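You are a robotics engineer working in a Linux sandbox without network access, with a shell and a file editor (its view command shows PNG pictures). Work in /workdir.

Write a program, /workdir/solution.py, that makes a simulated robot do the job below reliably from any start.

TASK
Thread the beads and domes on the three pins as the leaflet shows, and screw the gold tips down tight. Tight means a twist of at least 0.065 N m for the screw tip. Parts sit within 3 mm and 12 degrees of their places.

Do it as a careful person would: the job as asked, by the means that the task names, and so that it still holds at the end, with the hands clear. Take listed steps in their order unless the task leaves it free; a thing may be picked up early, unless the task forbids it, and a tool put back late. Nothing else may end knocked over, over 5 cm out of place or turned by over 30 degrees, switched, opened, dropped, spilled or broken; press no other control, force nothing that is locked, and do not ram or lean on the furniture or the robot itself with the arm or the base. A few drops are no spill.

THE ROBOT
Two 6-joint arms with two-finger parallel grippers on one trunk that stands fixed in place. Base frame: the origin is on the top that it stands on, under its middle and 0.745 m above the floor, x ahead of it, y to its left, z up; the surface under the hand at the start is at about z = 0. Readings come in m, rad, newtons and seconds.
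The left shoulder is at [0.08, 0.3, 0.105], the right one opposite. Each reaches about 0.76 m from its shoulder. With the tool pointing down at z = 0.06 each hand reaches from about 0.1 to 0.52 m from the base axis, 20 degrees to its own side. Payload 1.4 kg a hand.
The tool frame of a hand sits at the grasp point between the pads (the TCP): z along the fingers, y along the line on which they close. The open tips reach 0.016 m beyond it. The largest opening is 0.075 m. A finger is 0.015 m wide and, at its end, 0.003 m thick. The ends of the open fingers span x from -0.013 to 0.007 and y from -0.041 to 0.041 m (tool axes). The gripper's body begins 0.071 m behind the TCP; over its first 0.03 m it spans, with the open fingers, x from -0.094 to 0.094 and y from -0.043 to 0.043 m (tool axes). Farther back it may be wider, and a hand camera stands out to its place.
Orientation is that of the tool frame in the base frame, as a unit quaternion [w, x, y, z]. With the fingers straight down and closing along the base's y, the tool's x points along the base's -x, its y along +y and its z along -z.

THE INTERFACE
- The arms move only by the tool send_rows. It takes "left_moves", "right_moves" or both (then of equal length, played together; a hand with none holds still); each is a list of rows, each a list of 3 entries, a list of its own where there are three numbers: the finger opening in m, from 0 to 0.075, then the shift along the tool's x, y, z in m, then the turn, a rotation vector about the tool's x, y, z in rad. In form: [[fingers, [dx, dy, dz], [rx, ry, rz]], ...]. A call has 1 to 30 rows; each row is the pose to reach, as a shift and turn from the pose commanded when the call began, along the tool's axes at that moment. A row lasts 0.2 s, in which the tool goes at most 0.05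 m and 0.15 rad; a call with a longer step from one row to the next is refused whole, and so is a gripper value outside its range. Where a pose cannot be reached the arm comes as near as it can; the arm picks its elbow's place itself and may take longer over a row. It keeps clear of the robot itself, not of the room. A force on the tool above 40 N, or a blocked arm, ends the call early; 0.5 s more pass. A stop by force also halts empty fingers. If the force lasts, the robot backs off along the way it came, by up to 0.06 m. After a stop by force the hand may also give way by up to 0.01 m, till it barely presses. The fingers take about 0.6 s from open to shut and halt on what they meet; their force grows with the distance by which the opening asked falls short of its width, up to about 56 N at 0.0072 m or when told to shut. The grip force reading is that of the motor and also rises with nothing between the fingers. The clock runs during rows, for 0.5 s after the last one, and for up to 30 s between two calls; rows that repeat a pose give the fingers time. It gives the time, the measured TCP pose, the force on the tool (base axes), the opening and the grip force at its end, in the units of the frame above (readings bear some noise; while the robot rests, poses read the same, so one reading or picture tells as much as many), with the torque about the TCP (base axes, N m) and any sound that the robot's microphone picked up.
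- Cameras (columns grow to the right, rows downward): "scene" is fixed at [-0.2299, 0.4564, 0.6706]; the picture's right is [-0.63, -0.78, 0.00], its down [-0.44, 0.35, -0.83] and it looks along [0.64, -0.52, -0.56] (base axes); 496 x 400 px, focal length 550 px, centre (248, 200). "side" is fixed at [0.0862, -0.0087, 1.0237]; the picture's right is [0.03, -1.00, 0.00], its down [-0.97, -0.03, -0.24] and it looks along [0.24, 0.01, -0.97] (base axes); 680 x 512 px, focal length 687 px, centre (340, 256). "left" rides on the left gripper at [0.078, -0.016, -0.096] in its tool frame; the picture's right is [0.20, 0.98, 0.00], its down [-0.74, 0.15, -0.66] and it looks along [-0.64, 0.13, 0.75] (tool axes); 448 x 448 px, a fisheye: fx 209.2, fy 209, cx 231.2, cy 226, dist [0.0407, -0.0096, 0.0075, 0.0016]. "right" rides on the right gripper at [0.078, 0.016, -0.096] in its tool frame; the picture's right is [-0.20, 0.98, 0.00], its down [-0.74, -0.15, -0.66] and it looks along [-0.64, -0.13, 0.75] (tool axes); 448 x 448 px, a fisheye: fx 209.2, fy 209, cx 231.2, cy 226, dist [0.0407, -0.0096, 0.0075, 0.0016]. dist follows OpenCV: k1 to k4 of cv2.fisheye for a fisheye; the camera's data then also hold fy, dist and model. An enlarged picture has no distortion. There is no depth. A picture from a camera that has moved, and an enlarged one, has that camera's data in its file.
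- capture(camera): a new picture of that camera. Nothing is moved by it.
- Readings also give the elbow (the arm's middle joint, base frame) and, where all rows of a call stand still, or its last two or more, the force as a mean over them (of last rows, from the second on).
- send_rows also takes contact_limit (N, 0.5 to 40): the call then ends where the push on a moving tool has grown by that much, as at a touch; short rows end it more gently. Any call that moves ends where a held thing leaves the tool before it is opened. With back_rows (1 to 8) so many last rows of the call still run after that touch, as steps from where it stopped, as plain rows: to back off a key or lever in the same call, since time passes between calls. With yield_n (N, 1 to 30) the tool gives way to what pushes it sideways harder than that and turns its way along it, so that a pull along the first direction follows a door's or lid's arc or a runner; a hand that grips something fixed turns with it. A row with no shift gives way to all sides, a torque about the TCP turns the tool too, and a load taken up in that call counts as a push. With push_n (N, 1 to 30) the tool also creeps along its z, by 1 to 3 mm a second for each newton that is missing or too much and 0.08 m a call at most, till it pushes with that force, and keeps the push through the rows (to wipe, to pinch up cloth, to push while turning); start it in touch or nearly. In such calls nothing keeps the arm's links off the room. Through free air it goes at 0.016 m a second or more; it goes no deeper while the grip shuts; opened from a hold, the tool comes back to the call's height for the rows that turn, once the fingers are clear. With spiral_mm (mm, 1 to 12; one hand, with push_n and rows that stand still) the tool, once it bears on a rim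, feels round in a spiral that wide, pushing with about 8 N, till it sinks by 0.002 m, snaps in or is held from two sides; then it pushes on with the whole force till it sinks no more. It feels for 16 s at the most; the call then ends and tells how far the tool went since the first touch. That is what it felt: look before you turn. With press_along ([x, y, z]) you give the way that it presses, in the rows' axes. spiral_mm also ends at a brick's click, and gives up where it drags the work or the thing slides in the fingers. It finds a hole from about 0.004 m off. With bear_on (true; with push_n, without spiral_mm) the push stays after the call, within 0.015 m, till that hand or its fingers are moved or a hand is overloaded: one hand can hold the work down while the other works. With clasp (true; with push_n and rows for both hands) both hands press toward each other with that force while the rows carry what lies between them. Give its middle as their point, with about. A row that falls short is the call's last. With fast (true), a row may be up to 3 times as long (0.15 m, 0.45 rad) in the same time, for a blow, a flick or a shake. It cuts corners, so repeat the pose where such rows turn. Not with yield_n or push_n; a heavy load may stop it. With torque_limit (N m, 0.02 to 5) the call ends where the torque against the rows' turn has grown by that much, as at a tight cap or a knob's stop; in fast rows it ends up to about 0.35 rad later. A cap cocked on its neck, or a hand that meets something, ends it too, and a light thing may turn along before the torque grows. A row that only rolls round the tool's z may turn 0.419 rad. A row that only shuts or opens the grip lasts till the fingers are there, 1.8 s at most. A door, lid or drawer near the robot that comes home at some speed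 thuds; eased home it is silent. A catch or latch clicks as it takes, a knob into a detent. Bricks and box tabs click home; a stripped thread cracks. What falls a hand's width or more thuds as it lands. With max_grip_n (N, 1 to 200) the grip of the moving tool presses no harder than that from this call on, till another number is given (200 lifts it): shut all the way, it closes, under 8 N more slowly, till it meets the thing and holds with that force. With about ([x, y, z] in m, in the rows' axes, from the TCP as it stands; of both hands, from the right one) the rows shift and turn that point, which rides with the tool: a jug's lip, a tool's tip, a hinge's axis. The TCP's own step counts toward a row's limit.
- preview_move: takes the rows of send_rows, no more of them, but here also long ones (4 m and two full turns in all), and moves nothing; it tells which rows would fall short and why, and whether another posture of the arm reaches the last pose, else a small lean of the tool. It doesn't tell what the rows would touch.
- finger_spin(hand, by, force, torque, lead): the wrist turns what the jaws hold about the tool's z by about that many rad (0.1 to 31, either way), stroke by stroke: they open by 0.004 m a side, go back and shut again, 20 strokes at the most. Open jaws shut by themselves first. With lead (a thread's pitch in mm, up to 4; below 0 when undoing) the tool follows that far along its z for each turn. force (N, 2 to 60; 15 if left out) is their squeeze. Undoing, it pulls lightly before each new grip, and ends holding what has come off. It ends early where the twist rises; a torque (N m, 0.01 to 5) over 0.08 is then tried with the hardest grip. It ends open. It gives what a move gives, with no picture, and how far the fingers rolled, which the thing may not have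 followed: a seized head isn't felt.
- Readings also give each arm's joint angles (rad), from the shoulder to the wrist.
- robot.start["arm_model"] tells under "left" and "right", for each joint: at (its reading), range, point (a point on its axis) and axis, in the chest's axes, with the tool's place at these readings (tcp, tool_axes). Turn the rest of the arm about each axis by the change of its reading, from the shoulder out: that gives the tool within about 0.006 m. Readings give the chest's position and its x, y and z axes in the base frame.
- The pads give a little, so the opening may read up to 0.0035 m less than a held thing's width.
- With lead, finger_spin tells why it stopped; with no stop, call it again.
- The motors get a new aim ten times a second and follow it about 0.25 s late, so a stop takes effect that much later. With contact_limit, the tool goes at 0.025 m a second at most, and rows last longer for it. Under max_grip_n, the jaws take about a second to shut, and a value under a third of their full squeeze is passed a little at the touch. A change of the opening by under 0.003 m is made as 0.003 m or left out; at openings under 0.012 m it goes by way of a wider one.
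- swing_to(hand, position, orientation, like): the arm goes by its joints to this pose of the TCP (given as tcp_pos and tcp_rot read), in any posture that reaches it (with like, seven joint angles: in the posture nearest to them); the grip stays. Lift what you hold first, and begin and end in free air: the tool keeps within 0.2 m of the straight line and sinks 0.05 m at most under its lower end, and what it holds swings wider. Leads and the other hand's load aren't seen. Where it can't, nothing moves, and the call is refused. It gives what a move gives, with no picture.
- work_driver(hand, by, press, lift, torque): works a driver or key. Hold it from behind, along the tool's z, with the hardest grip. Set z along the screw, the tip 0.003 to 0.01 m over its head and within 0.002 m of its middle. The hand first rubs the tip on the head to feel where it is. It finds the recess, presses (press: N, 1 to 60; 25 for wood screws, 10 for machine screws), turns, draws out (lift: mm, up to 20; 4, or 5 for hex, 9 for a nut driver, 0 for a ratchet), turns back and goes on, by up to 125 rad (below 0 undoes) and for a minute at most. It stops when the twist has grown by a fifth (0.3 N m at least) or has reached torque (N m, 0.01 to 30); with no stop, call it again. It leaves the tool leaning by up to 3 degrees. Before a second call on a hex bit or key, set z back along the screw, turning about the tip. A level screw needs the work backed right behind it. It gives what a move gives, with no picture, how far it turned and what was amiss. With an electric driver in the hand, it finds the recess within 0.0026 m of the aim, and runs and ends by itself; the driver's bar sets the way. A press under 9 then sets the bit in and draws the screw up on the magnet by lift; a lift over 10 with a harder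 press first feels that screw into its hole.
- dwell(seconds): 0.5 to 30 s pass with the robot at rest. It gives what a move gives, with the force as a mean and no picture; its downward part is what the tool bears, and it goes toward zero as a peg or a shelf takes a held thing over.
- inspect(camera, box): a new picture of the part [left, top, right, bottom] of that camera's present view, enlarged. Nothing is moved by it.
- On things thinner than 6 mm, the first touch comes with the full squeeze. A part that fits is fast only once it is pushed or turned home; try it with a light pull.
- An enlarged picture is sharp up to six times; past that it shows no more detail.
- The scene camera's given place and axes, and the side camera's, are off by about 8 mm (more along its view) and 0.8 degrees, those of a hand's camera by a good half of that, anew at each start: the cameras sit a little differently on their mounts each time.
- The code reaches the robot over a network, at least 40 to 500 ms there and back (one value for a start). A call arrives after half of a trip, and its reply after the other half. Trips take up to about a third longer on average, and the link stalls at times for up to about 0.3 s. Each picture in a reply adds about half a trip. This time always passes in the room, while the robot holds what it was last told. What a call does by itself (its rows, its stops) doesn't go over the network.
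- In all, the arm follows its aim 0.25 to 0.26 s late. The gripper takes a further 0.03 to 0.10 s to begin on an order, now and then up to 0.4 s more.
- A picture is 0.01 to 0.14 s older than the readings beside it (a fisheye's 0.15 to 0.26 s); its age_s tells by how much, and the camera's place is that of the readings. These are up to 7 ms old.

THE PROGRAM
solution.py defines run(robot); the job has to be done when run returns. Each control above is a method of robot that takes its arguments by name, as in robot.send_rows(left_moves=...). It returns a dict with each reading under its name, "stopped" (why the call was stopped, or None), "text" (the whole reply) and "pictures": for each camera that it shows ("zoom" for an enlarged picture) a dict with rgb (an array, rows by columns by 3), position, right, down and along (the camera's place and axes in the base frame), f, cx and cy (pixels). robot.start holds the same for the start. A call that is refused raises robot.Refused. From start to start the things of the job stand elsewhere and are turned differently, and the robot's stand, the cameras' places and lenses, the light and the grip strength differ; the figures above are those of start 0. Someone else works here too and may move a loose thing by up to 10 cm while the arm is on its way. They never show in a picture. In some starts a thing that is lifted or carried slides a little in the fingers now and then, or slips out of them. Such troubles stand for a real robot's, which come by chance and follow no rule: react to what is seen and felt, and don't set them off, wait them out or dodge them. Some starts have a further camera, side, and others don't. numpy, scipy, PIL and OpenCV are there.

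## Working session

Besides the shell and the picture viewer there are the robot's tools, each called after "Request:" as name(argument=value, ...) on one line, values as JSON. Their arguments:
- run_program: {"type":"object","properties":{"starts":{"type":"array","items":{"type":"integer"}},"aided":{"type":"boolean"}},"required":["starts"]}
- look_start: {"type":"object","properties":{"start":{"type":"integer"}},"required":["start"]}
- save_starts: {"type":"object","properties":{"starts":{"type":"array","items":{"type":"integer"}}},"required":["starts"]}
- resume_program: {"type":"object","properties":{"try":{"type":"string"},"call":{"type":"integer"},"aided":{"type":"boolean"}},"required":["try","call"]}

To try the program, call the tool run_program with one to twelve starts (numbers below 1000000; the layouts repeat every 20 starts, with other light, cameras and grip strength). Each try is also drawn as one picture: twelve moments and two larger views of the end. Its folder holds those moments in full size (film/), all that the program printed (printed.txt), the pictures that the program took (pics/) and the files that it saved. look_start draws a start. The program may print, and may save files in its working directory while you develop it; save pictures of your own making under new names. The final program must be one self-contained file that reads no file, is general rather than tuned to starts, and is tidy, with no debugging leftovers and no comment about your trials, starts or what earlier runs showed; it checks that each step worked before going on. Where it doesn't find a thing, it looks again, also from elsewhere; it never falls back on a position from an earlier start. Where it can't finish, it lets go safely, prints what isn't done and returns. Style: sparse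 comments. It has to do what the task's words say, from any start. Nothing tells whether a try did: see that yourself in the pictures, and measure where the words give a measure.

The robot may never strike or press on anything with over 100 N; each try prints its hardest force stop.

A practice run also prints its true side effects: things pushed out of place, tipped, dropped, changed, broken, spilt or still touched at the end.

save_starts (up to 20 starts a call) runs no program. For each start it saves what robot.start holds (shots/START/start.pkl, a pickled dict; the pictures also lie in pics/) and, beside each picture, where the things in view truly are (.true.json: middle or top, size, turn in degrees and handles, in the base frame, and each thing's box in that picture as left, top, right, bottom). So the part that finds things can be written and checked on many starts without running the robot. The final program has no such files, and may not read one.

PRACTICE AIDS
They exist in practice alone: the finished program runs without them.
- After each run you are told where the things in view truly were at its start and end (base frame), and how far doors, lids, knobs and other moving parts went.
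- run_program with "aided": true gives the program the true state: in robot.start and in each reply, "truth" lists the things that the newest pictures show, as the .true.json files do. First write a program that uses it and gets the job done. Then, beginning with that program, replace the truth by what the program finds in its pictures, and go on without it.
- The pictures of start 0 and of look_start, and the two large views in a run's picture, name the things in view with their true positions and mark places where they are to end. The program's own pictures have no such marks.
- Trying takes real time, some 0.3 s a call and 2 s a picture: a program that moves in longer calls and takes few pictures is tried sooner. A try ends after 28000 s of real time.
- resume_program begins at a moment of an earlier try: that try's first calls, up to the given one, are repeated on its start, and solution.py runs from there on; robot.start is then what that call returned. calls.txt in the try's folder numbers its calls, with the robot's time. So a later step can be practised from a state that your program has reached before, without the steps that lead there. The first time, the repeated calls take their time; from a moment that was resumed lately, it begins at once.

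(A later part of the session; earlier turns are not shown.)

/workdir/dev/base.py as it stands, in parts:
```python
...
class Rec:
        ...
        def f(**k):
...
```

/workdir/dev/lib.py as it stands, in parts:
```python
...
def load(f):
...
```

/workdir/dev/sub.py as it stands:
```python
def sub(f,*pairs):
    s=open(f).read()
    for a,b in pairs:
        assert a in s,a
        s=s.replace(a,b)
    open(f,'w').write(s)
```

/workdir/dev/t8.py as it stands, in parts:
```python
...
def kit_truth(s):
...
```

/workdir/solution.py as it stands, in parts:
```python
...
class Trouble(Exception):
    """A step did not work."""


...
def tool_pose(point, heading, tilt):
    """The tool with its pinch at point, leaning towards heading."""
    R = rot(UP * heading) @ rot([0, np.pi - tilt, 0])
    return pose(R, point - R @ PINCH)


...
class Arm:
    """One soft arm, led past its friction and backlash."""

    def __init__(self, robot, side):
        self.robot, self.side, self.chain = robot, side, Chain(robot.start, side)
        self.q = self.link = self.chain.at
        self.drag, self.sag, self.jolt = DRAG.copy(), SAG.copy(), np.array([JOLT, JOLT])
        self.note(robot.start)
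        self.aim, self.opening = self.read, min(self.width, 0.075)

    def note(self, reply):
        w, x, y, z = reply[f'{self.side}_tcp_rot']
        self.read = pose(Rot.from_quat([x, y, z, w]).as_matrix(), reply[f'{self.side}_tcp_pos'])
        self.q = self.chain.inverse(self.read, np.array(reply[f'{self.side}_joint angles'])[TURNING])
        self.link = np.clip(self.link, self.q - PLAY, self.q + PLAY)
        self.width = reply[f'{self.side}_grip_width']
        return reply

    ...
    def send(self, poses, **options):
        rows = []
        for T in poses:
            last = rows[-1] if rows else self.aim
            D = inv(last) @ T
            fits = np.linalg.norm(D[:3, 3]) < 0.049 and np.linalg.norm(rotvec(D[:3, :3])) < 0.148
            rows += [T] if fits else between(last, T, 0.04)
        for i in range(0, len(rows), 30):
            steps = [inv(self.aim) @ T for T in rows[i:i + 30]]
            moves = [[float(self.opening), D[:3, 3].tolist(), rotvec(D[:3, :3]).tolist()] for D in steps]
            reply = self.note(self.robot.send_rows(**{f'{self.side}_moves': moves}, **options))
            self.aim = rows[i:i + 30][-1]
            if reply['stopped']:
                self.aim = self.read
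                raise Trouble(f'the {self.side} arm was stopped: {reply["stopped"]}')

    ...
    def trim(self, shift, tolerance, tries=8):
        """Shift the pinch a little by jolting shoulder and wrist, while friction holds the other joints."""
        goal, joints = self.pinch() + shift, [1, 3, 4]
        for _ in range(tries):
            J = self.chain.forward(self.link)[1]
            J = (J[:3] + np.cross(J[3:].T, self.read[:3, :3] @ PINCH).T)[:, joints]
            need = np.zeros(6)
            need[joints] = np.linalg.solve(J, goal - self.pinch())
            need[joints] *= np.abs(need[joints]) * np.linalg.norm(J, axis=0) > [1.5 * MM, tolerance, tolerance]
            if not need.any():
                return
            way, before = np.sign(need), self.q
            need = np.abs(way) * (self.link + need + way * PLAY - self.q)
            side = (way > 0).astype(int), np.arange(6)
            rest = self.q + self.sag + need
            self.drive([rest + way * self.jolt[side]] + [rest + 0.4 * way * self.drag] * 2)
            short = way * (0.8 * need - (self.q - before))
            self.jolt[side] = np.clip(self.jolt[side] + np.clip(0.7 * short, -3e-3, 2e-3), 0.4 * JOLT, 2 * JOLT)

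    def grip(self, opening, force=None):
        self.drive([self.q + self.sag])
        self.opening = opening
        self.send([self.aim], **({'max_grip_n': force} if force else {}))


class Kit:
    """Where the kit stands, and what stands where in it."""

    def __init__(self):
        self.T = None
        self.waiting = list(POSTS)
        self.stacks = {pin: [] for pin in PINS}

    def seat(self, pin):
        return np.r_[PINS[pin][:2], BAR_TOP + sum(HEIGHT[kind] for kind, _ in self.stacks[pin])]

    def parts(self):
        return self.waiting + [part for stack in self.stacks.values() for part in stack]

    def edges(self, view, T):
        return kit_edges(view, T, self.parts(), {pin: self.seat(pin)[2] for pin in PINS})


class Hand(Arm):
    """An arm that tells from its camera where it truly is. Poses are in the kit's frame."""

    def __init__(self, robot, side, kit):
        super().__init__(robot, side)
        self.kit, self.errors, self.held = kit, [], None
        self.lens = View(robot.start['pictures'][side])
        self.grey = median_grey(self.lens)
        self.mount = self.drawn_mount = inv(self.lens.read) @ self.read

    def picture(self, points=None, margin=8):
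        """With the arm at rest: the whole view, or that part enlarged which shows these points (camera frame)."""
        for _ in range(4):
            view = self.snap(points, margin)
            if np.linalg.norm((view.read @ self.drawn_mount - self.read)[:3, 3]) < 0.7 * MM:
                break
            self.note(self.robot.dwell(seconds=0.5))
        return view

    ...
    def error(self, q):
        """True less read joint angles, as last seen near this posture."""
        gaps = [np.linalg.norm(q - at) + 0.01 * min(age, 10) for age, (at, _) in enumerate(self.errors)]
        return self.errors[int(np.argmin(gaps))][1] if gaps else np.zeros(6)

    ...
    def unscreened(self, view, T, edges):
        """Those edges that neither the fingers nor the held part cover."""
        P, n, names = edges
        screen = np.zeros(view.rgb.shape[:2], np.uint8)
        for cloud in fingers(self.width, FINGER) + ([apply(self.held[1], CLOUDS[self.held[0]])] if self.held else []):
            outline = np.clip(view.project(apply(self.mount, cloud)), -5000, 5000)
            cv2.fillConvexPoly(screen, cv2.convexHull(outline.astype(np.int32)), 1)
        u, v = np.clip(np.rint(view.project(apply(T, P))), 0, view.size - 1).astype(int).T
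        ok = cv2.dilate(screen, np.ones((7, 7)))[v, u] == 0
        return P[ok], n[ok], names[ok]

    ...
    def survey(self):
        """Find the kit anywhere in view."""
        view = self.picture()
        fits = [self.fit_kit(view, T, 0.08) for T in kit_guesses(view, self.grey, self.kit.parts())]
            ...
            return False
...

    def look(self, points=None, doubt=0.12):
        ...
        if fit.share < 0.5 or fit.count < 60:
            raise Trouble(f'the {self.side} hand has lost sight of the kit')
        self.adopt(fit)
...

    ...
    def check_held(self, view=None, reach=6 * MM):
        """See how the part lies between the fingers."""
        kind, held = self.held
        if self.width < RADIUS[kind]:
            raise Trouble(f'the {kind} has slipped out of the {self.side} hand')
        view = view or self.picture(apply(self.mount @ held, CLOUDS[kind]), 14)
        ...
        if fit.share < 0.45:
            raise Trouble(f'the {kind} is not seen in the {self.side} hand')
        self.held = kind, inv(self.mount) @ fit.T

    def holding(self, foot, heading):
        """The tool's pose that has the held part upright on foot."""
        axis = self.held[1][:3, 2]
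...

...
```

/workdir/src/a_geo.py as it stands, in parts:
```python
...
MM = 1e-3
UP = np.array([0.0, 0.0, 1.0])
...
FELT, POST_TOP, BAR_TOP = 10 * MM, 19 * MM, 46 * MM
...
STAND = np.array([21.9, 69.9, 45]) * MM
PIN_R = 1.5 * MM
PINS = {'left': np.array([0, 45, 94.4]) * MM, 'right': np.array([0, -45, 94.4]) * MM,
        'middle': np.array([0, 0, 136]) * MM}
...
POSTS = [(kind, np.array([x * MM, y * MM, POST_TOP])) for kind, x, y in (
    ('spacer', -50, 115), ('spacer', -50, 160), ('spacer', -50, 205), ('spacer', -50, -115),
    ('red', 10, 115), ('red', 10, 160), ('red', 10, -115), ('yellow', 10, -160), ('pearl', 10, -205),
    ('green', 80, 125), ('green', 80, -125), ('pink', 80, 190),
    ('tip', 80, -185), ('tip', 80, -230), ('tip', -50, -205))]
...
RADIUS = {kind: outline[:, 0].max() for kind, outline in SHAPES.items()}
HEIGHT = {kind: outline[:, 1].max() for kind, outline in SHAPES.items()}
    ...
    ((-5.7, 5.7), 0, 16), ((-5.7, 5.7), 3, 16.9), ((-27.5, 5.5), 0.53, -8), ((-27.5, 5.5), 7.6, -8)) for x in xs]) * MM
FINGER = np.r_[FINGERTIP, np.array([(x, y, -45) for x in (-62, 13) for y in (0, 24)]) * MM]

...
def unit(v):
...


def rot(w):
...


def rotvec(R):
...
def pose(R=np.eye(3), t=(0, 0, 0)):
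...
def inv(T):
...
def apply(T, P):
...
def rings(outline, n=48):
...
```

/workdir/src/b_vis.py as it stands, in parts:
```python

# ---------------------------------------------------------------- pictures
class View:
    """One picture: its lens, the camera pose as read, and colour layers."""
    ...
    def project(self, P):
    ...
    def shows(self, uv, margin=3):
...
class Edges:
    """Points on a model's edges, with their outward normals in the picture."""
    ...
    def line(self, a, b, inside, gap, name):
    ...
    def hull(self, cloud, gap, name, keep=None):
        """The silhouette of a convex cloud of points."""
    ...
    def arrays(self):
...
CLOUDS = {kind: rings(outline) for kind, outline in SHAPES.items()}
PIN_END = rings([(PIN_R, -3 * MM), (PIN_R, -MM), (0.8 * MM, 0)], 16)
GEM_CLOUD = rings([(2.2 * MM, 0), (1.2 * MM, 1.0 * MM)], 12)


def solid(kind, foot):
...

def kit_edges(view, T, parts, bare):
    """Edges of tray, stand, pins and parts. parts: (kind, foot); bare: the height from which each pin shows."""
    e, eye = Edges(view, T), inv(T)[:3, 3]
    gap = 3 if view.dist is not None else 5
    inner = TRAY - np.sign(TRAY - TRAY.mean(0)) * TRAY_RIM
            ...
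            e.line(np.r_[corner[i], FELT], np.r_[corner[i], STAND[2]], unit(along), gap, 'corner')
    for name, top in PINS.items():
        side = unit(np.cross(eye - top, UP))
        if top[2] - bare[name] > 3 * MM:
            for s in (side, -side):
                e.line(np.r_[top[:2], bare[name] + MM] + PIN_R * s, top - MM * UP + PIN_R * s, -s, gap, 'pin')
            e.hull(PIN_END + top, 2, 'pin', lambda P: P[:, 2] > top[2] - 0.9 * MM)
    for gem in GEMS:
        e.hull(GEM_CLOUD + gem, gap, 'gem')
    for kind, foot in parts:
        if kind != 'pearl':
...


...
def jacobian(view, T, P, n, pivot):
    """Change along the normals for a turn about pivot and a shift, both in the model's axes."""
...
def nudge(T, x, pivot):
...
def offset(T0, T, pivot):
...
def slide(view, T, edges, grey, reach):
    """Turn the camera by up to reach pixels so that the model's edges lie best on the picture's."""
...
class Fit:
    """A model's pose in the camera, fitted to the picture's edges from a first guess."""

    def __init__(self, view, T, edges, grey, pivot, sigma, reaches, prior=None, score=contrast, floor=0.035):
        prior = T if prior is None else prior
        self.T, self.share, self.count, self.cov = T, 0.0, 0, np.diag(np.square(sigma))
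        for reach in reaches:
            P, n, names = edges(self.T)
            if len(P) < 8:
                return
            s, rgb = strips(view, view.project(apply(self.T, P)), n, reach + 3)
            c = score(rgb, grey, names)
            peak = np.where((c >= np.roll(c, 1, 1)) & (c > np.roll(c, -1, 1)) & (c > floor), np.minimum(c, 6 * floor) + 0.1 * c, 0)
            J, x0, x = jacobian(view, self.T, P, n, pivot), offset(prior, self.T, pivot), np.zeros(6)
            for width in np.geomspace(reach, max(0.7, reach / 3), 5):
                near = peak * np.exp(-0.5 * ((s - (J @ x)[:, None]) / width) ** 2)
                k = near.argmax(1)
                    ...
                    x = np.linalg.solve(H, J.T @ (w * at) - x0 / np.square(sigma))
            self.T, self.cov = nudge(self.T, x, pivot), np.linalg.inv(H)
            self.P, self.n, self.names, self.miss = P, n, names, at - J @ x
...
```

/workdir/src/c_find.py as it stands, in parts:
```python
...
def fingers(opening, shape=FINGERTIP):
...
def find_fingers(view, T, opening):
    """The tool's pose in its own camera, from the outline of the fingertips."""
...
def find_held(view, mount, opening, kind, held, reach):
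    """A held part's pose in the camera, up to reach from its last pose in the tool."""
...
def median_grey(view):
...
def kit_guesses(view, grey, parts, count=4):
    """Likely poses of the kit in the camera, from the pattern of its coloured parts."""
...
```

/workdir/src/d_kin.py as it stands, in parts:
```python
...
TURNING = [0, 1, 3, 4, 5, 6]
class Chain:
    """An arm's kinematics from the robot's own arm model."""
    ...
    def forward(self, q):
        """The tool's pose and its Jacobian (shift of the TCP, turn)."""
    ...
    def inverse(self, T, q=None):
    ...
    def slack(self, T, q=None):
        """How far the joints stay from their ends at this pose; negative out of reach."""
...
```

View /workdir/viz/a.png

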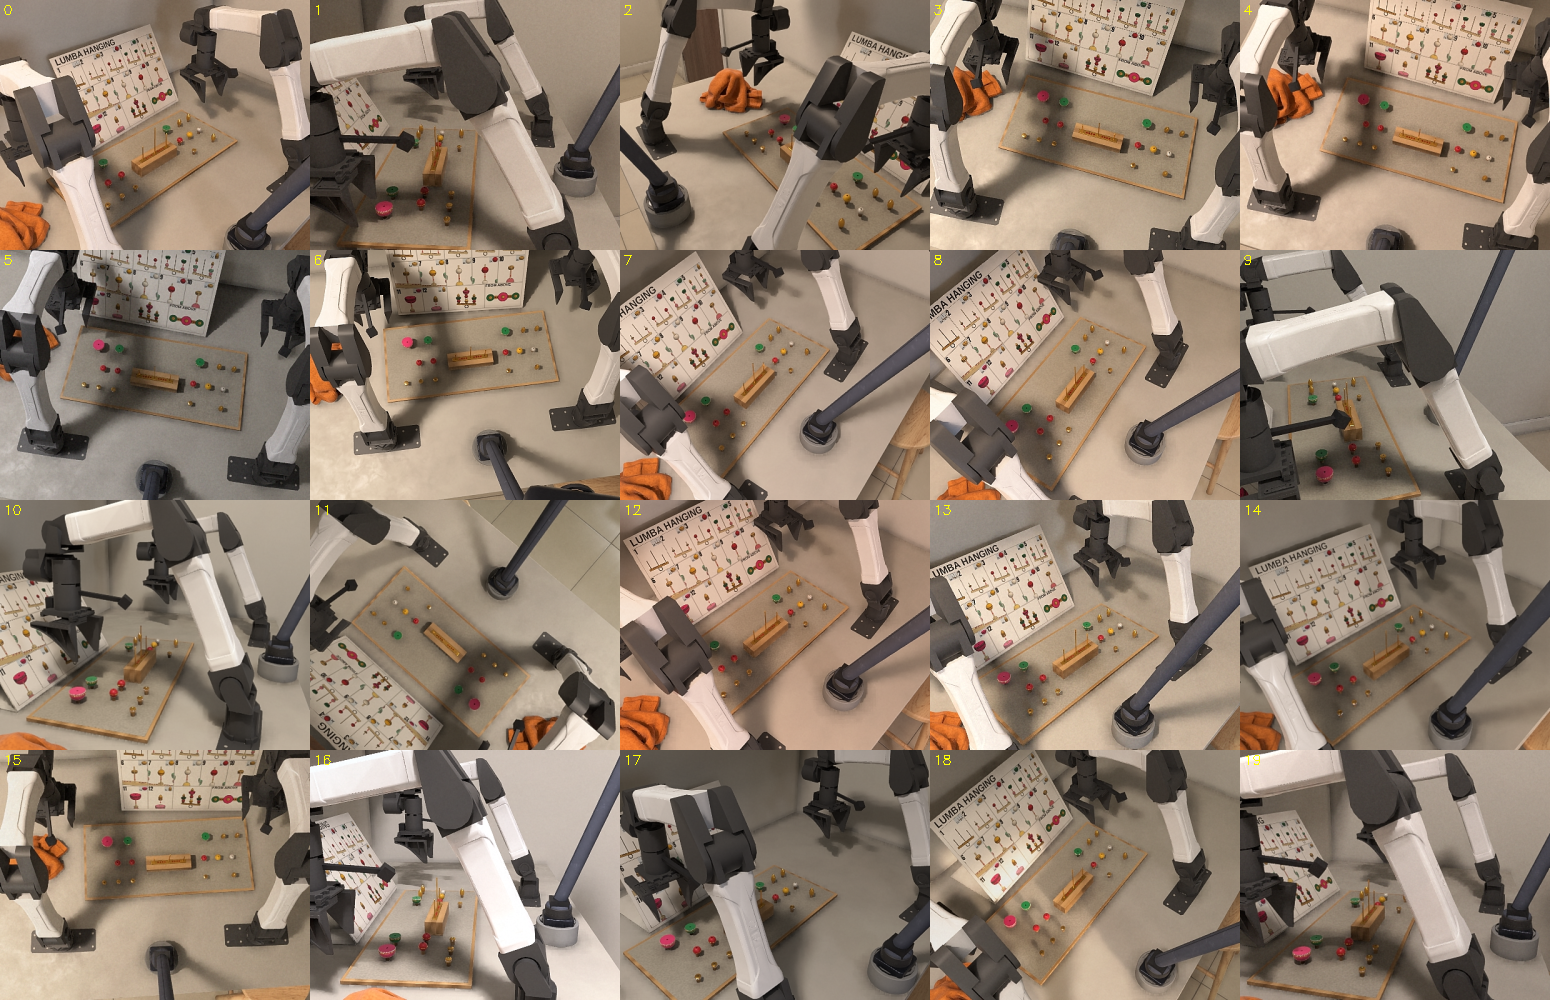

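```bash
cd /workdir && mkdir -p old && cp -r src old/src_v0 && python3 - <<'E'
exec(open('dev/sub.py').read())
sub('src/b_vis.py',
('''GEM_CLOUD = rings([(2.2 * MM, 0), (1.2 * MM, 1.0 * MM)], 12)
''','''GEM_CLOUD = rings([(2.2 * MM, 0), (1.2 * MM, 1.0 * MM)], 12)
POST_CLOUD = rings([(4.5 * MM, FELT - POST_TOP), (4.5 * MM, 0)], 24)
'''),
('''def kit_edges(view, T, parts, bare):
    """Edges of tray, stand, pins and parts. parts: (kind, foot); bare: the height from which each pin shows."""
    e, eye = Edges(view, T), inv(T)[:3, 3]
''','''def kit_edges(view, T, kit):
    """The edges of tray, stand, pins and parts that show from this place."""
    e, eye, parts = Edges(view, T), inv(T)[:3, 3], kit.parts()
'''),
('''    for name, top in PINS.items():
        side = unit(np.cross(eye - top, UP))
        if top[2] - bare[name] > 3 * MM:
            for s in (side, -side):
                e.line(np.r_[top[:2], bare[name] + MM] + PIN_R * s, top - MM * UP + PIN_R * s, -s, gap, 'pin')
''','''    for pin in PINS:
        top, seat = kit.top(pin), kit.seat(pin)
        side = unit(np.cross(eye - top, UP))
        if top[2] - seat[2] > 3 * MM:
            for s in (side, -side):
                e.line(seat + MM * UP + PIN_R * s, top - MM * UP + PIN_R * s, -s, gap, 'pin')
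'''),
('''        e.hull(GEM_CLOUD + gem, gap, 'gem')
''','''        e.hull(GEM_CLOUD + gem + kit.slid, gap, 'gem')
    for _, top in POSTS:
        if not any(foot is top for _, foot in parts):
            e.hull(POST_CLOUD + top, gap, 'post')
'''),
('''    """A model's pose in the camera, fitted to the picture's edges from a first guess."""

    def __init__(self, view, T, edges, grey, pivot, sigma, reaches, prior=None, score=contrast, floor=0.035):
        prior = T if prior is None else prior
        self.T, self.share, self.count, self.cov = T, 0.0, 0, np.diag(np.square(sigma))
        for reach in reaches:
            P, n, names = edges(self.T)
            if len(P) < 8:
                return
''','''    """A model's pose in the camera, fitted to the picture's edges from a first guess.

    sigma is the doubt about its turn and shift; play lets what is above the stand slide along the slot.
    """

    def __init__(self, view, T, edges, grey, pivot, sigma, reaches, prior=None, score=contrast, floor=0.035, play=1e-9):
        prior, sigma = T if prior is None else prior, np.r_[sigma, play]
        self.T, self.slid, self.share, self.count = T, 0.0, 0.0, 0
        for reach in reaches:
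            P, n, names = edges(self.T)
            if len(P) < 8:
                return
            loose = P[:, 2] > STAND[2] + 0.5 * MM
            P[loose, 1] += self.slid
'''),
('''            J, x0, x = jacobian(view, self.T, P, n, pivot), offset(prior, self.T, pivot), np.zeros(6)
''','''            J, x0, x = jacobian(view, self.T, P, n, pivot), np.r_[offset(prior, self.T, pivot), self.slid], np.zeros(7)
            J = np.c_[J, J[:, 4] * loose]
'''),
("self.T, self.cov = nudge(self.T, x, pivot), np.linalg.inv(H)","self.T, self.slid = nudge(self.T, x[:6], pivot), self.slid + x[6]"))
E
cat > src/e_hand.py <<'E'


class Trouble(Exception):
    """A step did not work."""


class Stopped(Trouble):
    """The robot ended a move early."""


# Per joint, in rad: friction while sliding, the jolt that frees it, sag under gravity, half the backlash.
DRAG = np.array([8, 18, 15, 13, 11, 9]) * 1e-3
JOLT = np.array([14, 31, 29, 23, 17, 15]) * 1e-3
SAG = np.array([0, -3, -4, 0, 0, 0]) * 1e-3
PLAY = np.array([3.5, 0, 0, 0, 2, 1.2]) * 1e-3
PINCH = np.array([-1, 0, 10.5]) * MM


def tool_pose(point, heading, tilt):
    """The tool with its pinch at point, leaning towards heading."""
    R = rot(UP * heading) @ rot([0, np.pi - tilt, 0])
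    return pose(R, point - R @ PINCH)


def between(A, B, pace):
    w, a, b = rotvec(A[:3, :3].T @ B[:3, :3]), apply(A, PINCH), apply(B, PINCH)
    n = int(np.ceil(max(np.linalg.norm(b - a) / pace, np.linalg.norm(w) / 0.125, 1)))
    return [pose(A[:3, :3] @ rot(w * s), a + s * (b - a)) @ pose(t=-PINCH) for s in np.arange(1, n + 1) / n]


class Arm:
    """One soft arm, led past its friction and backlash."""

    def __init__(self, robot, side):
        self.robot, self.side, self.chain = robot, side, Chain(robot.start, side)
        self.q = self.link = self.chain.at
        self.drag, self.sag, self.jolt = DRAG.copy(), SAG.copy(), np.array([JOLT, JOLT])
        self.note(robot.start)
        self.aim, self.opening = self.read, min(self.width, 0.075)

    def note(self, reply):
        w, x, y, z = reply[f'{self.side}_tcp_rot']
        self.read = pose(Rot.from_quat([x, y, z, w]).as_matrix(), reply[f'{self.side}_tcp_pos'])
        self.angles = list(reply[f'{self.side}_joint angles'])
        self.q = self.chain.inverse(self.read, np.array(self.angles)[TURNING])
        self.link = np.clip(self.link, self.q - PLAY, self.q + PLAY)
        self.width = reply[f'{self.side}_grip_width']
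        return reply

    def swing(self, T):
        """An absolute move, after which the commanded pose is known exactly."""
        x, y, z, w = Rot.from_matrix(T[:3, :3]).as_quat().tolist()
        self.note(self.robot.swing_to(hand=self.side, position=T[:3, 3].tolist(), orientation=[w, x, y, z], like=self.angles))
        self.aim = T

    def send(self, poses, then_open=None, **options):
        rows = []
        for T in poses:
            last = rows[-1][1] if rows else self.aim
            D = inv(last) @ T
            fits = np.linalg.norm(D[:3, 3]) < 0.049 and np.linalg.norm(rotvec(D[:3, :3])) < 0.148
            rows += [(self.opening, row) for row in ([T] if fits else between(last, T, 0.04))]
        if then_open is not None:
            self.opening = then_open
            rows.append((then_open, poses[-1]))
        for i in range(0, len(rows), 30):
            steps = [(opening, inv(self.aim) @ T) for opening, T in rows[i:i + 30]]
            moves = [[float(opening), D[:3, 3].tolist(), rotvec(D[:3, :3]).tolist()] for opening, D in steps]
            reply = self.note(self.robot.send_rows(**{f'{self.side}_moves': moves}, **options))
            self.aim = rows[i:i + 30][-1][1]
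            if reply['stopped']:
                self.aim = self.read
                raise Stopped(str(reply['stopped']))

    def drive(self, joints, **options):
        self.send([self.chain.forward(q)[0] for q in joints], **options)

    def follow(self, goals, pace, **options):
        """Straight lines through these joint angles. Plain moves also teach the friction."""
        rows, q, mark, turn, way = [], self.link, self.link, self.link, np.zeros(6)
        for goal in goals:
            for T in between(self.chain.forward(q)[0], self.chain.forward(goal)[0], pace):
                q = self.chain.inverse(T, q)
                moves = np.abs(q - mark) > 1.5e-3
                new = np.where(moves, np.sign(q - mark), way)
                turn, mark, way = np.where(new != way, mark, turn), np.where(moves, q, mark), new
                rows.append(np.where(way == 0, self.q, q + way * (PLAY + self.drag)) + self.sag)
        self.link = self.link - way
        self.drive(rows + rows[-1:] * 4, **options)
        if not options:
            miss = np.clip(q + way * PLAY - self.q, -0.01, 0.01) * (np.abs(q - turn) > 0.03)
            self.sag = np.clip(self.sag + 0.15 * miss, SAG - 0.6 * DRAG, SAG + 0.6 * DRAG)
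            self.drag = np.clip(self.drag + 0.2 * way * miss, 0.3 * DRAG, 2 * DRAG)

    def trim(self, shift, tolerance, tries=7):
        """Shift the pinch a little by jolting shoulder and wrist, while friction holds the other joints."""
        joints, J, start = [1, 3, 4], self.chain.forward(self.q)[1], apply(self.read, PINCH)
        J = (J[:3] + np.cross(J[3:].T, self.read[:3, :3] @ PINCH).T)[:, joints]
        spread, play = np.eye(6)[joints], PLAY[joints]
        motor, link = np.zeros(3), (self.link - self.q)[joints]
        goal = link + np.linalg.solve(J, shift)
        for _ in range(tries):
            way = np.sign(goal - link) * (np.abs(goal - link) * np.linalg.norm(J, axis=0) > [1.5 * MM, tolerance, tolerance])
            if not way.any():
                return
            need, side = np.abs(way) * (goal + way * play - motor), ((way > 0).astype(int), joints)
            rest = self.q + self.sag + need @ spread
            self.drive([rest + way * self.jolt[side] @ spread] + [rest + 0.4 * way * self.drag[joints] @ spread] * 2)
            moved = np.linalg.solve(J, apply(self.read, PINCH) - start) - motor
            motor += moved
            link = np.clip(link, motor - play, motor + play)
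            self.jolt[side] += np.clip(0.7 * way * (0.8 * need - moved), -3e-3, 2e-3)
            self.jolt = np.clip(self.jolt, 0.4 * JOLT, 2 * JOLT)

    def grip(self, opening, force=None):
        self.drive([self.q + self.sag], then_open=opening, **({'max_grip_n': force} if force else {}))


class Kit:
    """Where the kit stands, and what stands where in it."""

    def __init__(self):
        self.T, self.slid = None, np.zeros(3)
        self.waiting = list(POSTS)
        self.stacks = {pin: [] for pin in PINS}

    def top(self, pin):
        return PINS[pin] + self.slid

    def seat(self, pin, count=None):
        return np.r_[self.top(pin)[:2], BAR_TOP + sum(HEIGHT[kind] for kind in self.stacks[pin][:count])]

    def parts(self):
        return self.waiting + [(kind, self.seat(pin, i)) for pin in PINS for i, kind in enumerate(self.stacks[pin])]

    def remove(self, part):
        self.waiting = [other for other in self.waiting if other is not part]

    def clearance(self, P, spare=None):
        """How far these points stay from everything but what stands on the axis through spare."""
        things = [(*foot[:2], RADIUS[kind], foot[2] + HEIGHT[kind]) for kind, foot in self.parts()]
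        things = np.array(things + [(*self.top(pin)[:2], PIN_R, PINS[pin][2]) for pin in PINS])
        if spare is not None:
            things = things[np.linalg.norm(things[:, :2] - spare[:2], axis=1) > 5 * MM]
        things = np.r_[things, [(0, y * MM, 28 * MM, BAR_TOP) for y in range(-50, 51, 25)]]
        beside = np.linalg.norm(P[:, None, :2] - things[:, :2], axis=-1) - things[:, 2]
        return np.maximum(beside, P[:, 2:] - things[:, 3]).min()


BODY = np.array([(x, y, -71) for x in np.linspace(-94, 94, 15) for y in np.linspace(-43, 43, 7)]) * MM
CAMERA = np.array([88, 0, -106]) * MM


def hand_cloud(opening):
    s = np.linspace(0, 1, 8)[:, None, None]
    return np.concatenate([BODY] + [(f[:8] + s * (f[4:] - f[:8])).reshape(-1, 3) for f in fingers(opening, FINGER)])


class Hand(Arm):
    """An arm that tells from its camera where it truly is. Poses are in the kit's frame."""

    def __init__(self, robot, side, kit):
        super().__init__(robot, side)
        self.kit, self.errors, self.held = kit, [], None
        self.lens = View(robot.start['pictures'][side])
        self.grey = median_grey(self.lens)
        self.mount = self.drawn_mount = inv(self.lens.read) @ self.read

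    def picture(self, points=None, margin=8):
        """With the arm at rest: the whole view, or that part enlarged which shows these points (camera frame)."""
        for _ in range(4):
            view = self.snap(points, margin)
            if np.linalg.norm((view.read @ self.drawn_mount - self.read)[:3, 3]) < 0.7 * MM:
                break
            self.note(self.robot.dwell(seconds=0.5))
        return view

    def snap(self, points, margin):
        if points is None:
            return View(self.robot.capture(camera=self.side)['pictures'][self.side])
        uv = self.lens.project(points)
        half = np.clip(np.ptp(uv, axis=0).max() / 2 + margin, 36, 130)
        u, v = np.clip((uv.min(0) + uv.max(0)) / 2, half, self.lens.size - half)
        box = [int(u) - int(half), int(v) - int(half), int(u) + int(half), int(v) + int(half)]
        return View(self.robot.inspect(camera=self.side, box=box)['pictures']['zoom'])

    def calibrate(self):
        view = self.picture(apply(self.mount, np.concatenate(fingers(self.width))), 25)
        fit = find_fingers(view, self.mount, self.width)
        if fit.share > 0.6:
            self.mount = fit.T
        return fit.share > 0.6

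    def error(self, q):
        """True less read joint angles, as last seen near this posture."""
        gaps = [np.linalg.norm(q - at) + 0.01 * min(age, 10) for age, (at, _) in enumerate(self.errors)]
        return self.errors[int(np.argmin(gaps))][1] if gaps else np.zeros(6)

    def tool(self):
        return inv(self.kit.T) @ self.chain.forward(self.link + self.error(self.link))[0]

    def pinch(self):
        return apply(self.tool(), PINCH)

    def part(self):
        return self.tool() @ self.held[1]

    def joints(self, T):
        q = self.chain.inverse(self.kit.T @ T)
        return q - self.error(q - self.error(q))

    def go(self, *goals, pace=0.035, **options):
        self.follow([self.joints(T) for T in goals], pace, **options)

    def shift(self, by, tolerance):
        self.trim(self.read[:3, :3] @ self.tool()[:3, :3].T @ by, tolerance)

    def sink(self, depth):
        """Go down from the shoulder alone: at the height of the pins that is all but a straight line."""
        turn = -depth / self.chain.forward(self.q)[1][2, 1]
        n = int(np.ceil(depth / (3 * MM)))
        self.drive([self.q + self.sag + np.eye(6)[1] * (self.drag[1] + turn * min(k / n, 1)) for k in range(1, n + 6)])

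    def fall_line(self, point):
        """Where a point goes for each unit that it sinks."""
        arm = point - apply(inv(self.kit.T), np.r_[self.chain.points[0][:2], self.chain.points[1][2]])
        return np.r_[arm[:2] * arm[2] / (arm[:2] @ arm[:2]), -1]

    def outward(self, point):
        return (point - apply(inv(self.kit.T), self.chain.points[0])) * [1, 1, 0]

    def bearing(self, point):
        return np.arctan2(*self.outward(point)[1::-1])

    def reaches(self, T, margin=0.12):
        camera = apply(self.kit.T @ T, CAMERA)[:2]
        clear = min(np.linalg.norm(camera), np.linalg.norm(camera - self.chain.points[0][:2])) > 0.11
        return clear and self.chain.slack(self.kit.T @ T) > margin

    def over(self, T, height):
        """The pose moved to this height, and leaning outward if the wrist needs that."""
        point = np.r_[apply(T, PINCH)[:2], height]
        for lean in np.arange(0, 0.8, 0.05):
            raised = pose(rot(unit(np.cross(self.outward(point), UP)) * lean) @ T[:3, :3], point) @ pose(t=-PINCH)
            if self.chain.slack(self.kit.T @ raised) > 0.1:
                return raised
        raise Trouble(f'the {self.side} arm cannot reach that high')

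    def route(self, start, goal):
        """Up, across and down, no higher than what stands in between demands."""
        cloud = hand_cloud(max(self.width, self.opening))
        if self.held:
            cloud = np.r_[cloud, apply(self.held[1], CLOUDS[self.held[0]][::6])]
        lowest = max(apply(start, PINCH)[2], apply(goal, PINCH)[2])
        for height in np.arange(lowest, max(lowest, 0.19) + 0.01, 0.02):
            ends = [pose(t=UP * (height - apply(T, PINCH)[2])) @ T for T in (start, goal)]
            if min(self.kit.clearance(apply(T, cloud)) for T in between(*ends, 0.015)) > 11 * MM:
                break
        return [self.over(start, height), self.over(goal, height), goal]

    def travel(self, goal):
        self.go(*self.route(self.tool(), goal))

    def rise(self, height, pace=0.012):
        if self.pinch()[2] < height:
            self.go(self.over(self.tool(), height), pace=pace)

    def unscreened(self, view, T, edges):
        """Those edges that neither the fingers nor the held part cover."""
        P, n, names = edges
        screen = np.zeros(view.rgb.shape[:2], np.uint8)
        for cloud in fingers(self.width, FINGER) + ([apply(self.held[1], CLOUDS[self.held[0]])] if self.held else []):
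            outline = np.clip(view.project(apply(self.mount, cloud)), -5000, 5000)
            cv2.fillConvexPoly(screen, cv2.convexHull(outline.astype(np.int32)), 1)
        u, v = np.clip(np.rint(view.project(apply(T, P))), 0, view.size - 1).astype(int).T
        ok = cv2.dilate(screen, np.ones((7, 7)))[v, u] == 0
        return P[ok], n[ok], names[ok]

    def fit_kit(self, view, T, doubt):
        def edges(T):
            return self.unscreened(view, T, kit_edges(view, T, self.kit))

        T = slide(view, T, edges, self.grey, int(doubt * view.f))
        return Fit(view, T, edges, self.grey, inv(T)[:3, 3], [doubt] * 3 + [doubt / 5] * 3, (10, 6, 3, 2), play=0.3 * MM)

    def adopt(self, fit):
        q = self.chain.inverse(self.kit.T @ inv(fit.T) @ self.mount, self.link)
        self.errors.insert(0, (self.link, q - self.link))
        self.kit.slid[1] += fit.slid

    def survey(self):
        """Find the kit anywhere in view."""
        view = self.picture()
        fits = [self.fit_kit(view, T, 0.08) for T in kit_guesses(view, self.grey, self.kit.parts())]
        fit = max(fits, key=lambda f: f.count, default=None)
        if fit is None or fit.share < 0.5 or fit.count < 100:
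            return False
        if self.kit.T is None:
            seen = view.read @ fit.T
            R = rot(UP * np.arctan2(seen[1, 0], seen[0, 0]))
            self.kit.T = pose(R, (self.read[:3, 3] - R @ (inv(fit.T) @ self.mount)[:3, 3]) * [1, 1, 0])
        self.adopt(fit)
        return True

    def look(self, points=None, doubt=0.12):
        T = self.mount @ inv(self.tool())
        view = self.picture(None if points is None else apply(T, points))
        fit = self.fit_kit(view, T, doubt)
        if fit.share < 0.45 or fit.count < 60:
            raise Trouble(f'the {self.side} hand has lost sight of the kit')
        self.adopt(fit)
        return view

    def sees(self, view, kind, foot):
        """How much of an upright part's outline shows at this place in the last view."""
        def edges(T):
            e = Edges(view, T)
            e.hull(CLOUDS[kind] + foot, 2, kind, lambda P: P[:, 2] > foot[2] + 2 * MM)
            return self.unscreened(view, T, e.arrays())

        sigma = [1e-5] * 3 + [0.3 * MM] * 3
        return Fit(view, self.mount @ inv(self.tool()), edges, None, foot, sigma, (2,), score=any_change, floor=0.1).share

    def check_held(self, view=None, reach=6 * MM):
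        """See how the part lies between the fingers."""
        kind, held = self.held
        if self.width < RADIUS[kind]:
            raise Trouble(f'the {kind} has slipped out of the {self.side} hand')
        view = view or self.picture(apply(self.mount @ held, CLOUDS[kind]), 14)
        fit = find_held(view, self.mount, self.width, kind, held, reach)
        if fit.share < 0.45:
            raise Trouble(f'the {kind} is not seen in the {self.side} hand')
        self.held = kind, inv(self.mount) @ fit.T

    def holding(self, foot, heading):
        """The tool's pose that has the held part upright on foot."""
        axis = self.held[1][:3, 2]
        side = unit(np.cross(axis, [-1, 0, 0]))
        R = rot(UP * heading) @ np.array([np.cross(side, axis), side, axis])
        return pose(R, foot - R @ self.held[1][:3, 3])
E
python3 - <<'E'
exec(open('/workdir/dev/sub.py').read())
sub('/workdir/src/a_geo.py',("[(x, y, -45) for x in (-62, 13) for y in (0, 24)]","[(x, y, -45) for y in (0, 24) for x in (-62, 13)]"))
E
cat > src/f_job.py <<'E'


# ---------------------------------------------------------------- the job
LEAFLET = [('spacer', 'left'), ('spacer', 'right'), ('red', 'right'), ('red', 'left'), ('green', 'left'),
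           ('green', 'right'), ('tip', 'right'), ('tip', 'left'), ('spacer', 'middle'), ('yellow', 'middle'),
           ('pearl', 'middle'), ('red', 'middle'), ('spacer', 'middle'), ('pink', 'middle'), ('tip', 'middle')]
GRIP_AT = {k: v * MM for k, v in dict(spacer=4.5, red=8.7, yellow=8.7, pearl=6.7, green=12.5, pink=15.5, tip=9).items()}
TURN_AT = 11.5 * MM
HOLD, SQUEEZE, TWIST = 20, 40, 0.12


class Plan:
    """How one hand can bring a part to a pin: the tool's tilt, its headings, and for a tip the stroke."""

    def __init__(self, hand, part, pin):
        self.hand, self.part, self.pin, self.cost = hand, part, pin, np.inf
        kind, foot = part
        top, up = hand.kit.top(pin), UP * GRIP_AT[kind]
        for self.tilt in np.arange(0.3 if kind == 'tip' else 0.4, 0.85, 0.075):
            self.take = self.heading(foot + up, 40 * MM, 2 * RADIUS[kind] + 20 * MM)
            self.put = self.take is not None and self.heading(top + up - UP * 8 * MM, 28 * MM, 2 * RADIUS[kind] + 10 * MM)
            if self.take is None or self.put is None:
                continue
            if kind == 'tip':
                self.first, self.last = self.stroke(1), self.stroke(-1)
                if self.first - self.last < 1.8 or self.put - self.last < 0.8:
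                    continue
            self.cost = self.tilt + sum(np.linalg.norm(d) for d in (top - foot, hand.outward(top), 0.3 * hand.outward(foot)))
            self.cost += 0.1 * abs(self.take - hand.bearing(foot))
            return

    def free(self, point, heading, opening):
        T = tool_pose(point, heading, self.tilt)
        return self.hand.kit.clearance(apply(T, hand_cloud(opening)), point) > 5 * MM and self.hand.reaches(T)

    def heading(self, point, above, opening):
        inward = 1 if self.hand.side == 'right' else -1
        for turn in sorted(np.arange(-6, 7) * 0.25, key=lambda a: abs(a + 0.1 * inward)):
            heading = self.hand.bearing(point) + turn
            if self.free(point + UP * above, heading, opening) and self.free(point, heading, opening):
                return heading
        return None

    def stroke(self, way):
        point, heading = self.hand.kit.seat(self.pin) + UP * TURN_AT, self.put
        while abs(heading - self.put) < 1.35 and self.free(point, heading + 0.1 * way, 24 * MM):
            heading += 0.1 * way
        return heading


class Job:
    def __init__(self, robot):
        self.robot, self.kit, self.active = robot, Kit(), None
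        self.hands = [Hand(robot, side, self.kit) for side in ('left', 'right')]

    def begin(self):
        for hand, s in zip(self.hands, (1, -1)):
            hand.swing(tool_pose(np.array([0.30, 0.3 * s, 0.22]), -0.2 * s, 0.35))
            hand.opening, calibrated = 0.035, False
            for x, y, heading, tilt in ((0.25, 0.2, -0.5, 0.3), (0.3, 0.15, -0.7, 0.4), (0.24, 0.27, -0.2, 0.3)):
                hand.follow([hand.chain.inverse(tool_pose(np.array([x, y * s, 0.22]), heading * s, tilt))], 0.035)
                calibrated = calibrated or hand.calibrate()
                if calibrated and hand.survey():
                    break
            else:
                raise Trouble(f'the {hand.side} hand does not find the kit')
            self.park(hand)

    def park(self, hand):
        s = 1 if hand.side == 'left' else -1
        point = apply(inv(self.kit.T), [0.28, s * max(0.31, s * self.kit.T[1, 3] + 0.27), 0.2])
        hand.travel(tool_pose(point, hand.bearing(point), 0.3))

    def plan(self, kind, pin):
        plans = [Plan(hand, part, pin) for part in self.kit.waiting if part[0] == kind for hand in self.hands]
        plan = min(plans, key=lambda p: p.cost, default=None)
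        if plan is None or plan.cost == np.inf:
            raise Trouble(f'no {kind} is within reach')
        if self.active not in (None, plan.hand):
            self.park(self.active)
        self.active = plan.hand
        return plan

    def centre(self, hand, point, heading, tolerance):
        """Bring the pinch to a point; tolerance is along the pads, across them and in height. Gives the first miss."""
        misses = []
        for _ in range(6):
            hand.look(doubt=0.06)
            misses.append(hand.pinch() - point)
            if np.all(np.abs(rot(-UP * heading) @ misses[-1]) < np.array(tolerance) * MM):
                return misses[0]
            hand.shift(-misses[-1], 0.7 * MM)
        raise Trouble(f'the {hand.side} hand does not settle on its aim')

    def pick(self, plan):
        hand, (kind, foot) = plan.hand, plan.part
        point = foot + UP * GRIP_AT[kind]
        hand.opening = 2 * RADIUS[kind] + 20 * MM
        hand.travel(tool_pose(point + UP * 40 * MM, plan.take, plan.tilt))
        hand.sees(hand.look(), kind, foot)
        hand.go(tool_pose(point + UP * MM, plan.take, plan.tilt), pace=0.01)
        self.centre(hand, point, plan.take, (1.5, 1.2, 2))
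        hand.grip(0, HOLD)
        if abs(hand.width - 2 * RADIUS[kind] + MM) > 2.5 * MM:
            raise Trouble(f'the fingers did not close on the {kind}')
        hand.look(doubt=0.03)
        self.kit.remove(plan.part)
        hand.held = kind, inv(hand.tool()) @ pose(rot(UP * plan.take), foot)
        hand.rise(point[2] + 30 * MM, pace=0.005)
        hand.check_held()

    def gap(self, hand, pin):
        """The held part's foot from the pin's end, both seen in one close view."""
        view = hand.look(np.r_[apply(hand.part(), CLOUDS[hand.held[0]]), [self.kit.top(pin) * [1, 1, 0] + UP * 0.02]], 0.03)
        hand.check_held(view)
        return hand.part()[:3, 3] - self.kit.top(pin)

    def align(self, hand, pin, heading, bias):
        hand.go(hand.holding(self.kit.top(pin) + bias + UP * 6 * MM, heading), pace=0.005)
        for _ in range(7):
            gap = self.gap(hand, pin) - bias
            fall = hand.fall_line(self.kit.top(pin))
            if np.linalg.norm(gap + gap[2] * fall) < 0.7 * MM and gap[2] < 8 * MM:
                return gap[2]
            hand.shift(-gap - np.clip(gap[2], 3 * MM, 6 * MM) * fall, 0.35 * MM)
        raise Trouble(f'the {hand.side} hand does not settle over the {pin} pin')

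    def thread(self, plan):
        hand, pin, kind, bias = plan.hand, plan.pin, plan.part[0], np.zeros(3)
        hand.travel(hand.holding(self.kit.top(pin) + UP * 20 * MM, plan.put))
        for _ in range(5):
            hand.look()
            hand.sink(self.align(hand, pin, plan.put, bias) + 9 * MM)
            gap = self.gap(hand, pin)
            if gap[2] > -(3.5 if kind == 'tip' else 5) * MM:
                hand.sink(8 * MM)
                gap = self.gap(hand, pin)
            if gap[2] - bias[2] < -3 * MM and np.hypot(*(gap - bias)[:2]) < 2.5 * MM:
                return
            # The foot rests on the pin's end, which tells how far off its depth in the view was.
            sight = unit(self.kit.top(pin) - (hand.tool() @ inv(hand.mount))[:3, 3])
            bias = sight * np.clip((gap[2] + 0.3 * MM) / sight[2], -2 * MM, 2 * MM)
            hand.rise(hand.pinch()[2] - gap[2] + 18 * MM, pace=0.005)
        raise Trouble(f'the {kind} does not go on the {pin} pin')

    def screw(self, plan):
        hand, pin, lead, stops, turned = plan.hand, plan.pin, np.zeros(3), 0, 0.0
        goal = hand.holding(np.r_[self.kit.top(pin)[:2], hand.part()[2, 3] - 2 * MM], plan.last)
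        while turned < 20 * np.pi:
            roll = hand.q[5]
            try:
                hand.go(goal, torque_limit=TWIST)
                stops = 0
            except Stopped as stop:
                if 'torque' not in str(stop):
                    raise
                stops = stops + 1 if hand.q[5] - roll < 0.6 else 1
            if stops == 2:
                return
            turned += max(hand.q[5] - roll, 1.0)
            hand.grip(24 * MM)
            hand.held = None
            if turned < 5:
                hand.look(doubt=0.06)
            point = self.kit.seat(pin) + UP * TURN_AT
            hand.go(tool_pose(point + lead, plan.first, plan.tilt))
            lead -= 0.4 * self.centre(hand, point, plan.first, (2.5, 2.2, 2.5))
            hand.grip(0, SQUEEZE)
            if hand.width < 10 * MM:
                raise Trouble(f'the tip has left the {pin} pin')
            aside = rot(UP * (plan.last - plan.first)) @ (hand.pinch() - point)
            goal = tool_pose(point + aside - UP * MM, plan.last, plan.tilt)
        raise Trouble(f'the tip on the {pin} pin does not get tight')

    def leave(self, plan):
        hand, pin, kind = plan.hand, plan.pin, plan.part[0]
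        hand.grip(2 * RADIUS[kind] + 12 * MM)
        hand.held, seat = None, self.kit.seat(pin)
        self.kit.stacks[pin].append(kind)
        hand.rise(max(self.kit.top(pin)[2], self.kit.seat(pin)[2]) + 25 * MM)
        hand.sees(hand.look(), kind, seat)

    def step(self, kind, pin):
        plan = self.plan(kind, pin)
        self.pick(plan)
        self.thread(plan)
        if kind == 'tip':
            self.screw(plan)
        self.leave(plan)
        if kind == 'tip':
            self.park(plan.hand)
            plan.hand.swing(plan.hand.read)
E
cat > dev/t18.py <<'E'
__name__='x'
exec(open('/workdir/dev/t8.py').read())
import time
class R: pass
for s in [int(a) for a in sys.argv[1:]] or range(20):
    r=R(); r.start=pickle.load(open(f'shots/{s}/start.pkl','rb')); j=Job(r); j.kit.T=kit_truth(s)[0]; j.park=lambda h:None; out=[]; t0=time.time(); last={}
    for kind,pin in LEAFLET:
        try: p=j.plan(kind,pin)
        except Trouble as t: out.append(str(t)); break
        h=p.hand; foot=p.part[1]; top=j.kit.top(pin); h.width=h.opening=2*RADIUS[kind]
        A=tool_pose(foot+UP*(GRIP_AT[kind]+0.03),p.take,p.tilt); B=tool_pose(top+UP*(GRIP_AT[kind]+0.02),p.put,p.tilt)
        j.kit.remove(p.part); h.held=kind,inv(A)@pose(t=foot+UP*0.03); w=h.route(A,B); h.held=None
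        path=[T for a,b in zip([A]+w,w) for T in between(a,b,0.03)]
        cam=min(np.linalg.norm(apply(j.kit.T@T,CAMERA)[:2]-h.chain.points[0][:2]) for T in path); sl=min(h.chain.slack(j.kit.T@T) for T in path)
        o='%s%d'%(h.side[0],[i for i,q in enumerate(POSTS) if q is p.part][0])
        if p.tilt>(0.31 if kind=='tip' else 0.41): o+=' t%.2f'%p.tilt
        if abs(p.take-h.bearing(foot))>0.01: o+=' h%.2f'%(p.take-h.bearing(foot))
        if abs(p.put-h.bearing(top))>0.01: o+=' p%.2f'%(p.put-h.bearing(top))
        if kind=='tip': o+=' [%.1f %.1f]'%(p.first-p.put,p.last-p.put)
        up=apply(w[0],PINCH)[2]-apply(B,PINCH)[2]
        if up>0.005: o+=' ^%d'%(up*1e3)
        if cam<0.1: o+=' CAM%d'%(cam*1e3)
        if sl<0.08: o+=' SL%.2f'%sl
        out.append(o); j.kit.stacks[pin].append(kind)
    print(s,j.kit.T[:2,3],'%.0fs'%(time.time()-t0),' | '.join(out),flush=True)
E
python3 dev/t18.py
```

```text
0 [ 0.36 -0.02] 8s l0 | r3 | r6 | l4 | l9 | r10 | r14 [1.4 -1.1] | l12 t0.83 h0.50 [1.4 -1.4] ^39 | l1 | r7 | r8 | l5 | l2 | l11 | r13 [1.0 -1.0]
1 [0.34 0.  ] 6s l0 | r3 | r6 | l4 | l9 | r10 | r14 [1.4 -1.2] | l12 t0.68 h0.50 [1.4 -1.4] ^40 | l1 | r7 | r8 | l5 | l2 h0.25 | l11 | r13 [0.9 -0.9]
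2 [ 0.34 -0.06] 9s l0 | r3 | r6 | l4 | l9 | r10 | r14 [1.4 -1.1] | l12 t0.83 [1.3 -1.3] ^39 | r1 | r7 | r8 | r5 | r2 | l11 | r13 [1.2 -1.2]
3 [ 0.31 -0.02] 5s l0 | r3 | r6 | l4 | l9 | r10 | r12 p-0.25 [1.4 -1.1] | l14 t0.45 [1.3 -1.4] ^39 | l1 | r7 | r8 | l5 | l2 | l11 | r13 [1.2 -1.2]
4 [ 0.29 -0.04] 6s l0 | r3 h-0.50 | r6 | l4 | l9 | r10 | r12 p-0.25 [1.4 -1.1] | l14 t0.45 [1.4 -1.4] ^39 | r1 | r7 | r8 h-0.50 | l5 | l2 | l11 | r13 [1.3 -1.3]
5 [0.28 0.04] 5s l0 h0.25 | r3 | r6 | l4 | l9 | r10 | r12 [1.4 -1.4] | l14 [1.2 -1.4] ^39 | l1 h0.50 | r7 | r8 | l5 | l2 h0.75 | l11 | r13 [1.0 -1.0]
6 [0.27 0.02] 4s l0 h0.25 | r3 | r6 | l4 | l9 | r10 | r12 p-0.25 [1.4 -1.2] | l14 p0.25 [1.1 -1.4] ^39 | l1 h0.75 | r7 | r8 | l5 | l2 h0.75 | l11 | r13 [1.1 -1.1]
7 [ 0.23 -0.03] 4s l0 | r3 h-0.75 | r6 h-0.25 | l4 | l9 | r10 | r12 [1.4 -1.4] | l14 t0.38 [1.0 -1.4] ^39 | r1 | r7 h-0.50 | r8 h-0.75 | l5 | r2 | l11 | r13 [1.4 -1.4]
8 [ 0.24 -0.05] 5s l0 | r3 h-0.75 | r6 h-0.25 | l4 | l9 | r10 | r12 p-0.25 [1.4 -1.1] | l14 t0.53 [0.8 -1.4] ^39 | r1 | r7 h-0.50 | r8 h-0.75 | l5 | r2 | r11 | r13 [1.4 -1.4]
9 [ 0.26 -0.02] 4s l0 | r3 h-0.50 | r6 | l4 | l9 | r10 | r12 p-0.25 [1.4 -1.1] | l14 t0.45 [1.4 -1.4] ^39 | r1 | r7 | r8 h-0.50 | l5 | r2 | l11 | r13 [1.3 -1.3]
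10 [0.34 0.14] 14s l0 h0.50 | l3 p0.25 | l6 h0.25 p0.25 | l4 | l9 | l10 h0.50 p-0.25 | r14 t0.38 [1.0 -1.0] | l12 [1.0 -1.4] ^39 | l1 h0.50 | l7 | l8 | l5 | l2 h0.50 | l11 | l13 t0.38 [1.4 -1.4]
11 [ 0.26 -0.02] 4s l0 | r3 h-0.50 | r6 | l4 | l9 | r10 | r12 p-0.25 [1.4 -1.2] | l14 t0.38 [1.4 -1.4] ^39 | r1 | r7 | r8 h-0.50 | l5 | r2 | l11 | r13 [1.3 -1.3]
12 [ 0.26 -0.01] 4s l0 | r3 h-0.25 | r6 | l4 | l9 | r10 | r12 [1.4 -1.4] | l14 t0.38 [1.4 -1.4] ^39 | l1 h0.50 | r7 h-0.25 | r8 h-0.50 | l5 | l2 h0.75 | l11 | r13 [1.3 -1.3]
13 [ 0.26 -0.04] 6s l0 | r3 h-0.50 | r6 | l4 | l9 | r10 | r12 p-0.25 [1.4 -1.0] | l14 t0.53 [1.4 -1.4] ^39 | r1 | r7 h-0.25 | r8 h-0.50 | l5 | r2 | r11 | r13 [1.4 -1.4]
14 [ 0.27 -0.03] 5s l0 | r3 h-0.50 | r6 | l4 | l9 | r10 | r12 [1.4 -1.3] | l14 t0.45 [1.4 -1.4] ^39 | r1 | r7 | r8 | l5 | r2 | l11 | r13 [1.3 -1.3]
15 [ 0.29 -0.03] 6s l0 | r3 | r6 | l4 | l9 | r10 | r12 [1.4 -1.3] | l14 t0.53 [1.4 -1.4] ^39 | l1 | r7 | r8 | l5 | r2 | l11 | r13 [1.3 -1.3]
16 [ 0.3  -0.01] 6s l0 | r3 | r6 | l4 | l9 | r10 | r14 h-0.25 [1.4 -1.2] | l12 t0.68 h-0.50 [1.4 -1.4] ^40 | l1 h0.25 | r7 | r8 | l5 | l2 h0.50 | l11 | r13 [1.2 -1.2]
17 [0.34 0.13] 13s l0 h0.50 | l3 p0.25 | l6 h0.25 p0.25 | l4 | l9 | l10 h0.50 p-0.25 | r14 t0.38 [1.1 -1.1] | l12 [1.1 -1.4] ^39 | l1 h0.50 | l7 | l8 | l5 | l2 h0.50 | l11 | l13 t0.45 [1.3 -1.3]
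18 [ 0.32 -0.06] 9s r0 p-0.25 | r3 | r6 | r4 p0.25 | l9 | r10 | r12 [1.4 -1.1] | l14 t0.68 [1.4 -1.4] ^40 | r1 | r7 | r8 | r5 h-0.25 | r2 | r11 | r13 [1.3 -1.3]
19 [0.34 0.02] 7s l0 | r3 | r6 | l4 | l9 | r10 | r14 [1.4 -1.2] | l12 t0.60 h0.50 [1.4 -1.4] ^39 | l1 | r7 | r8 | l5 | l2 h0.50 | l11 | r13 t0.38 [1.0 -1.0]
```

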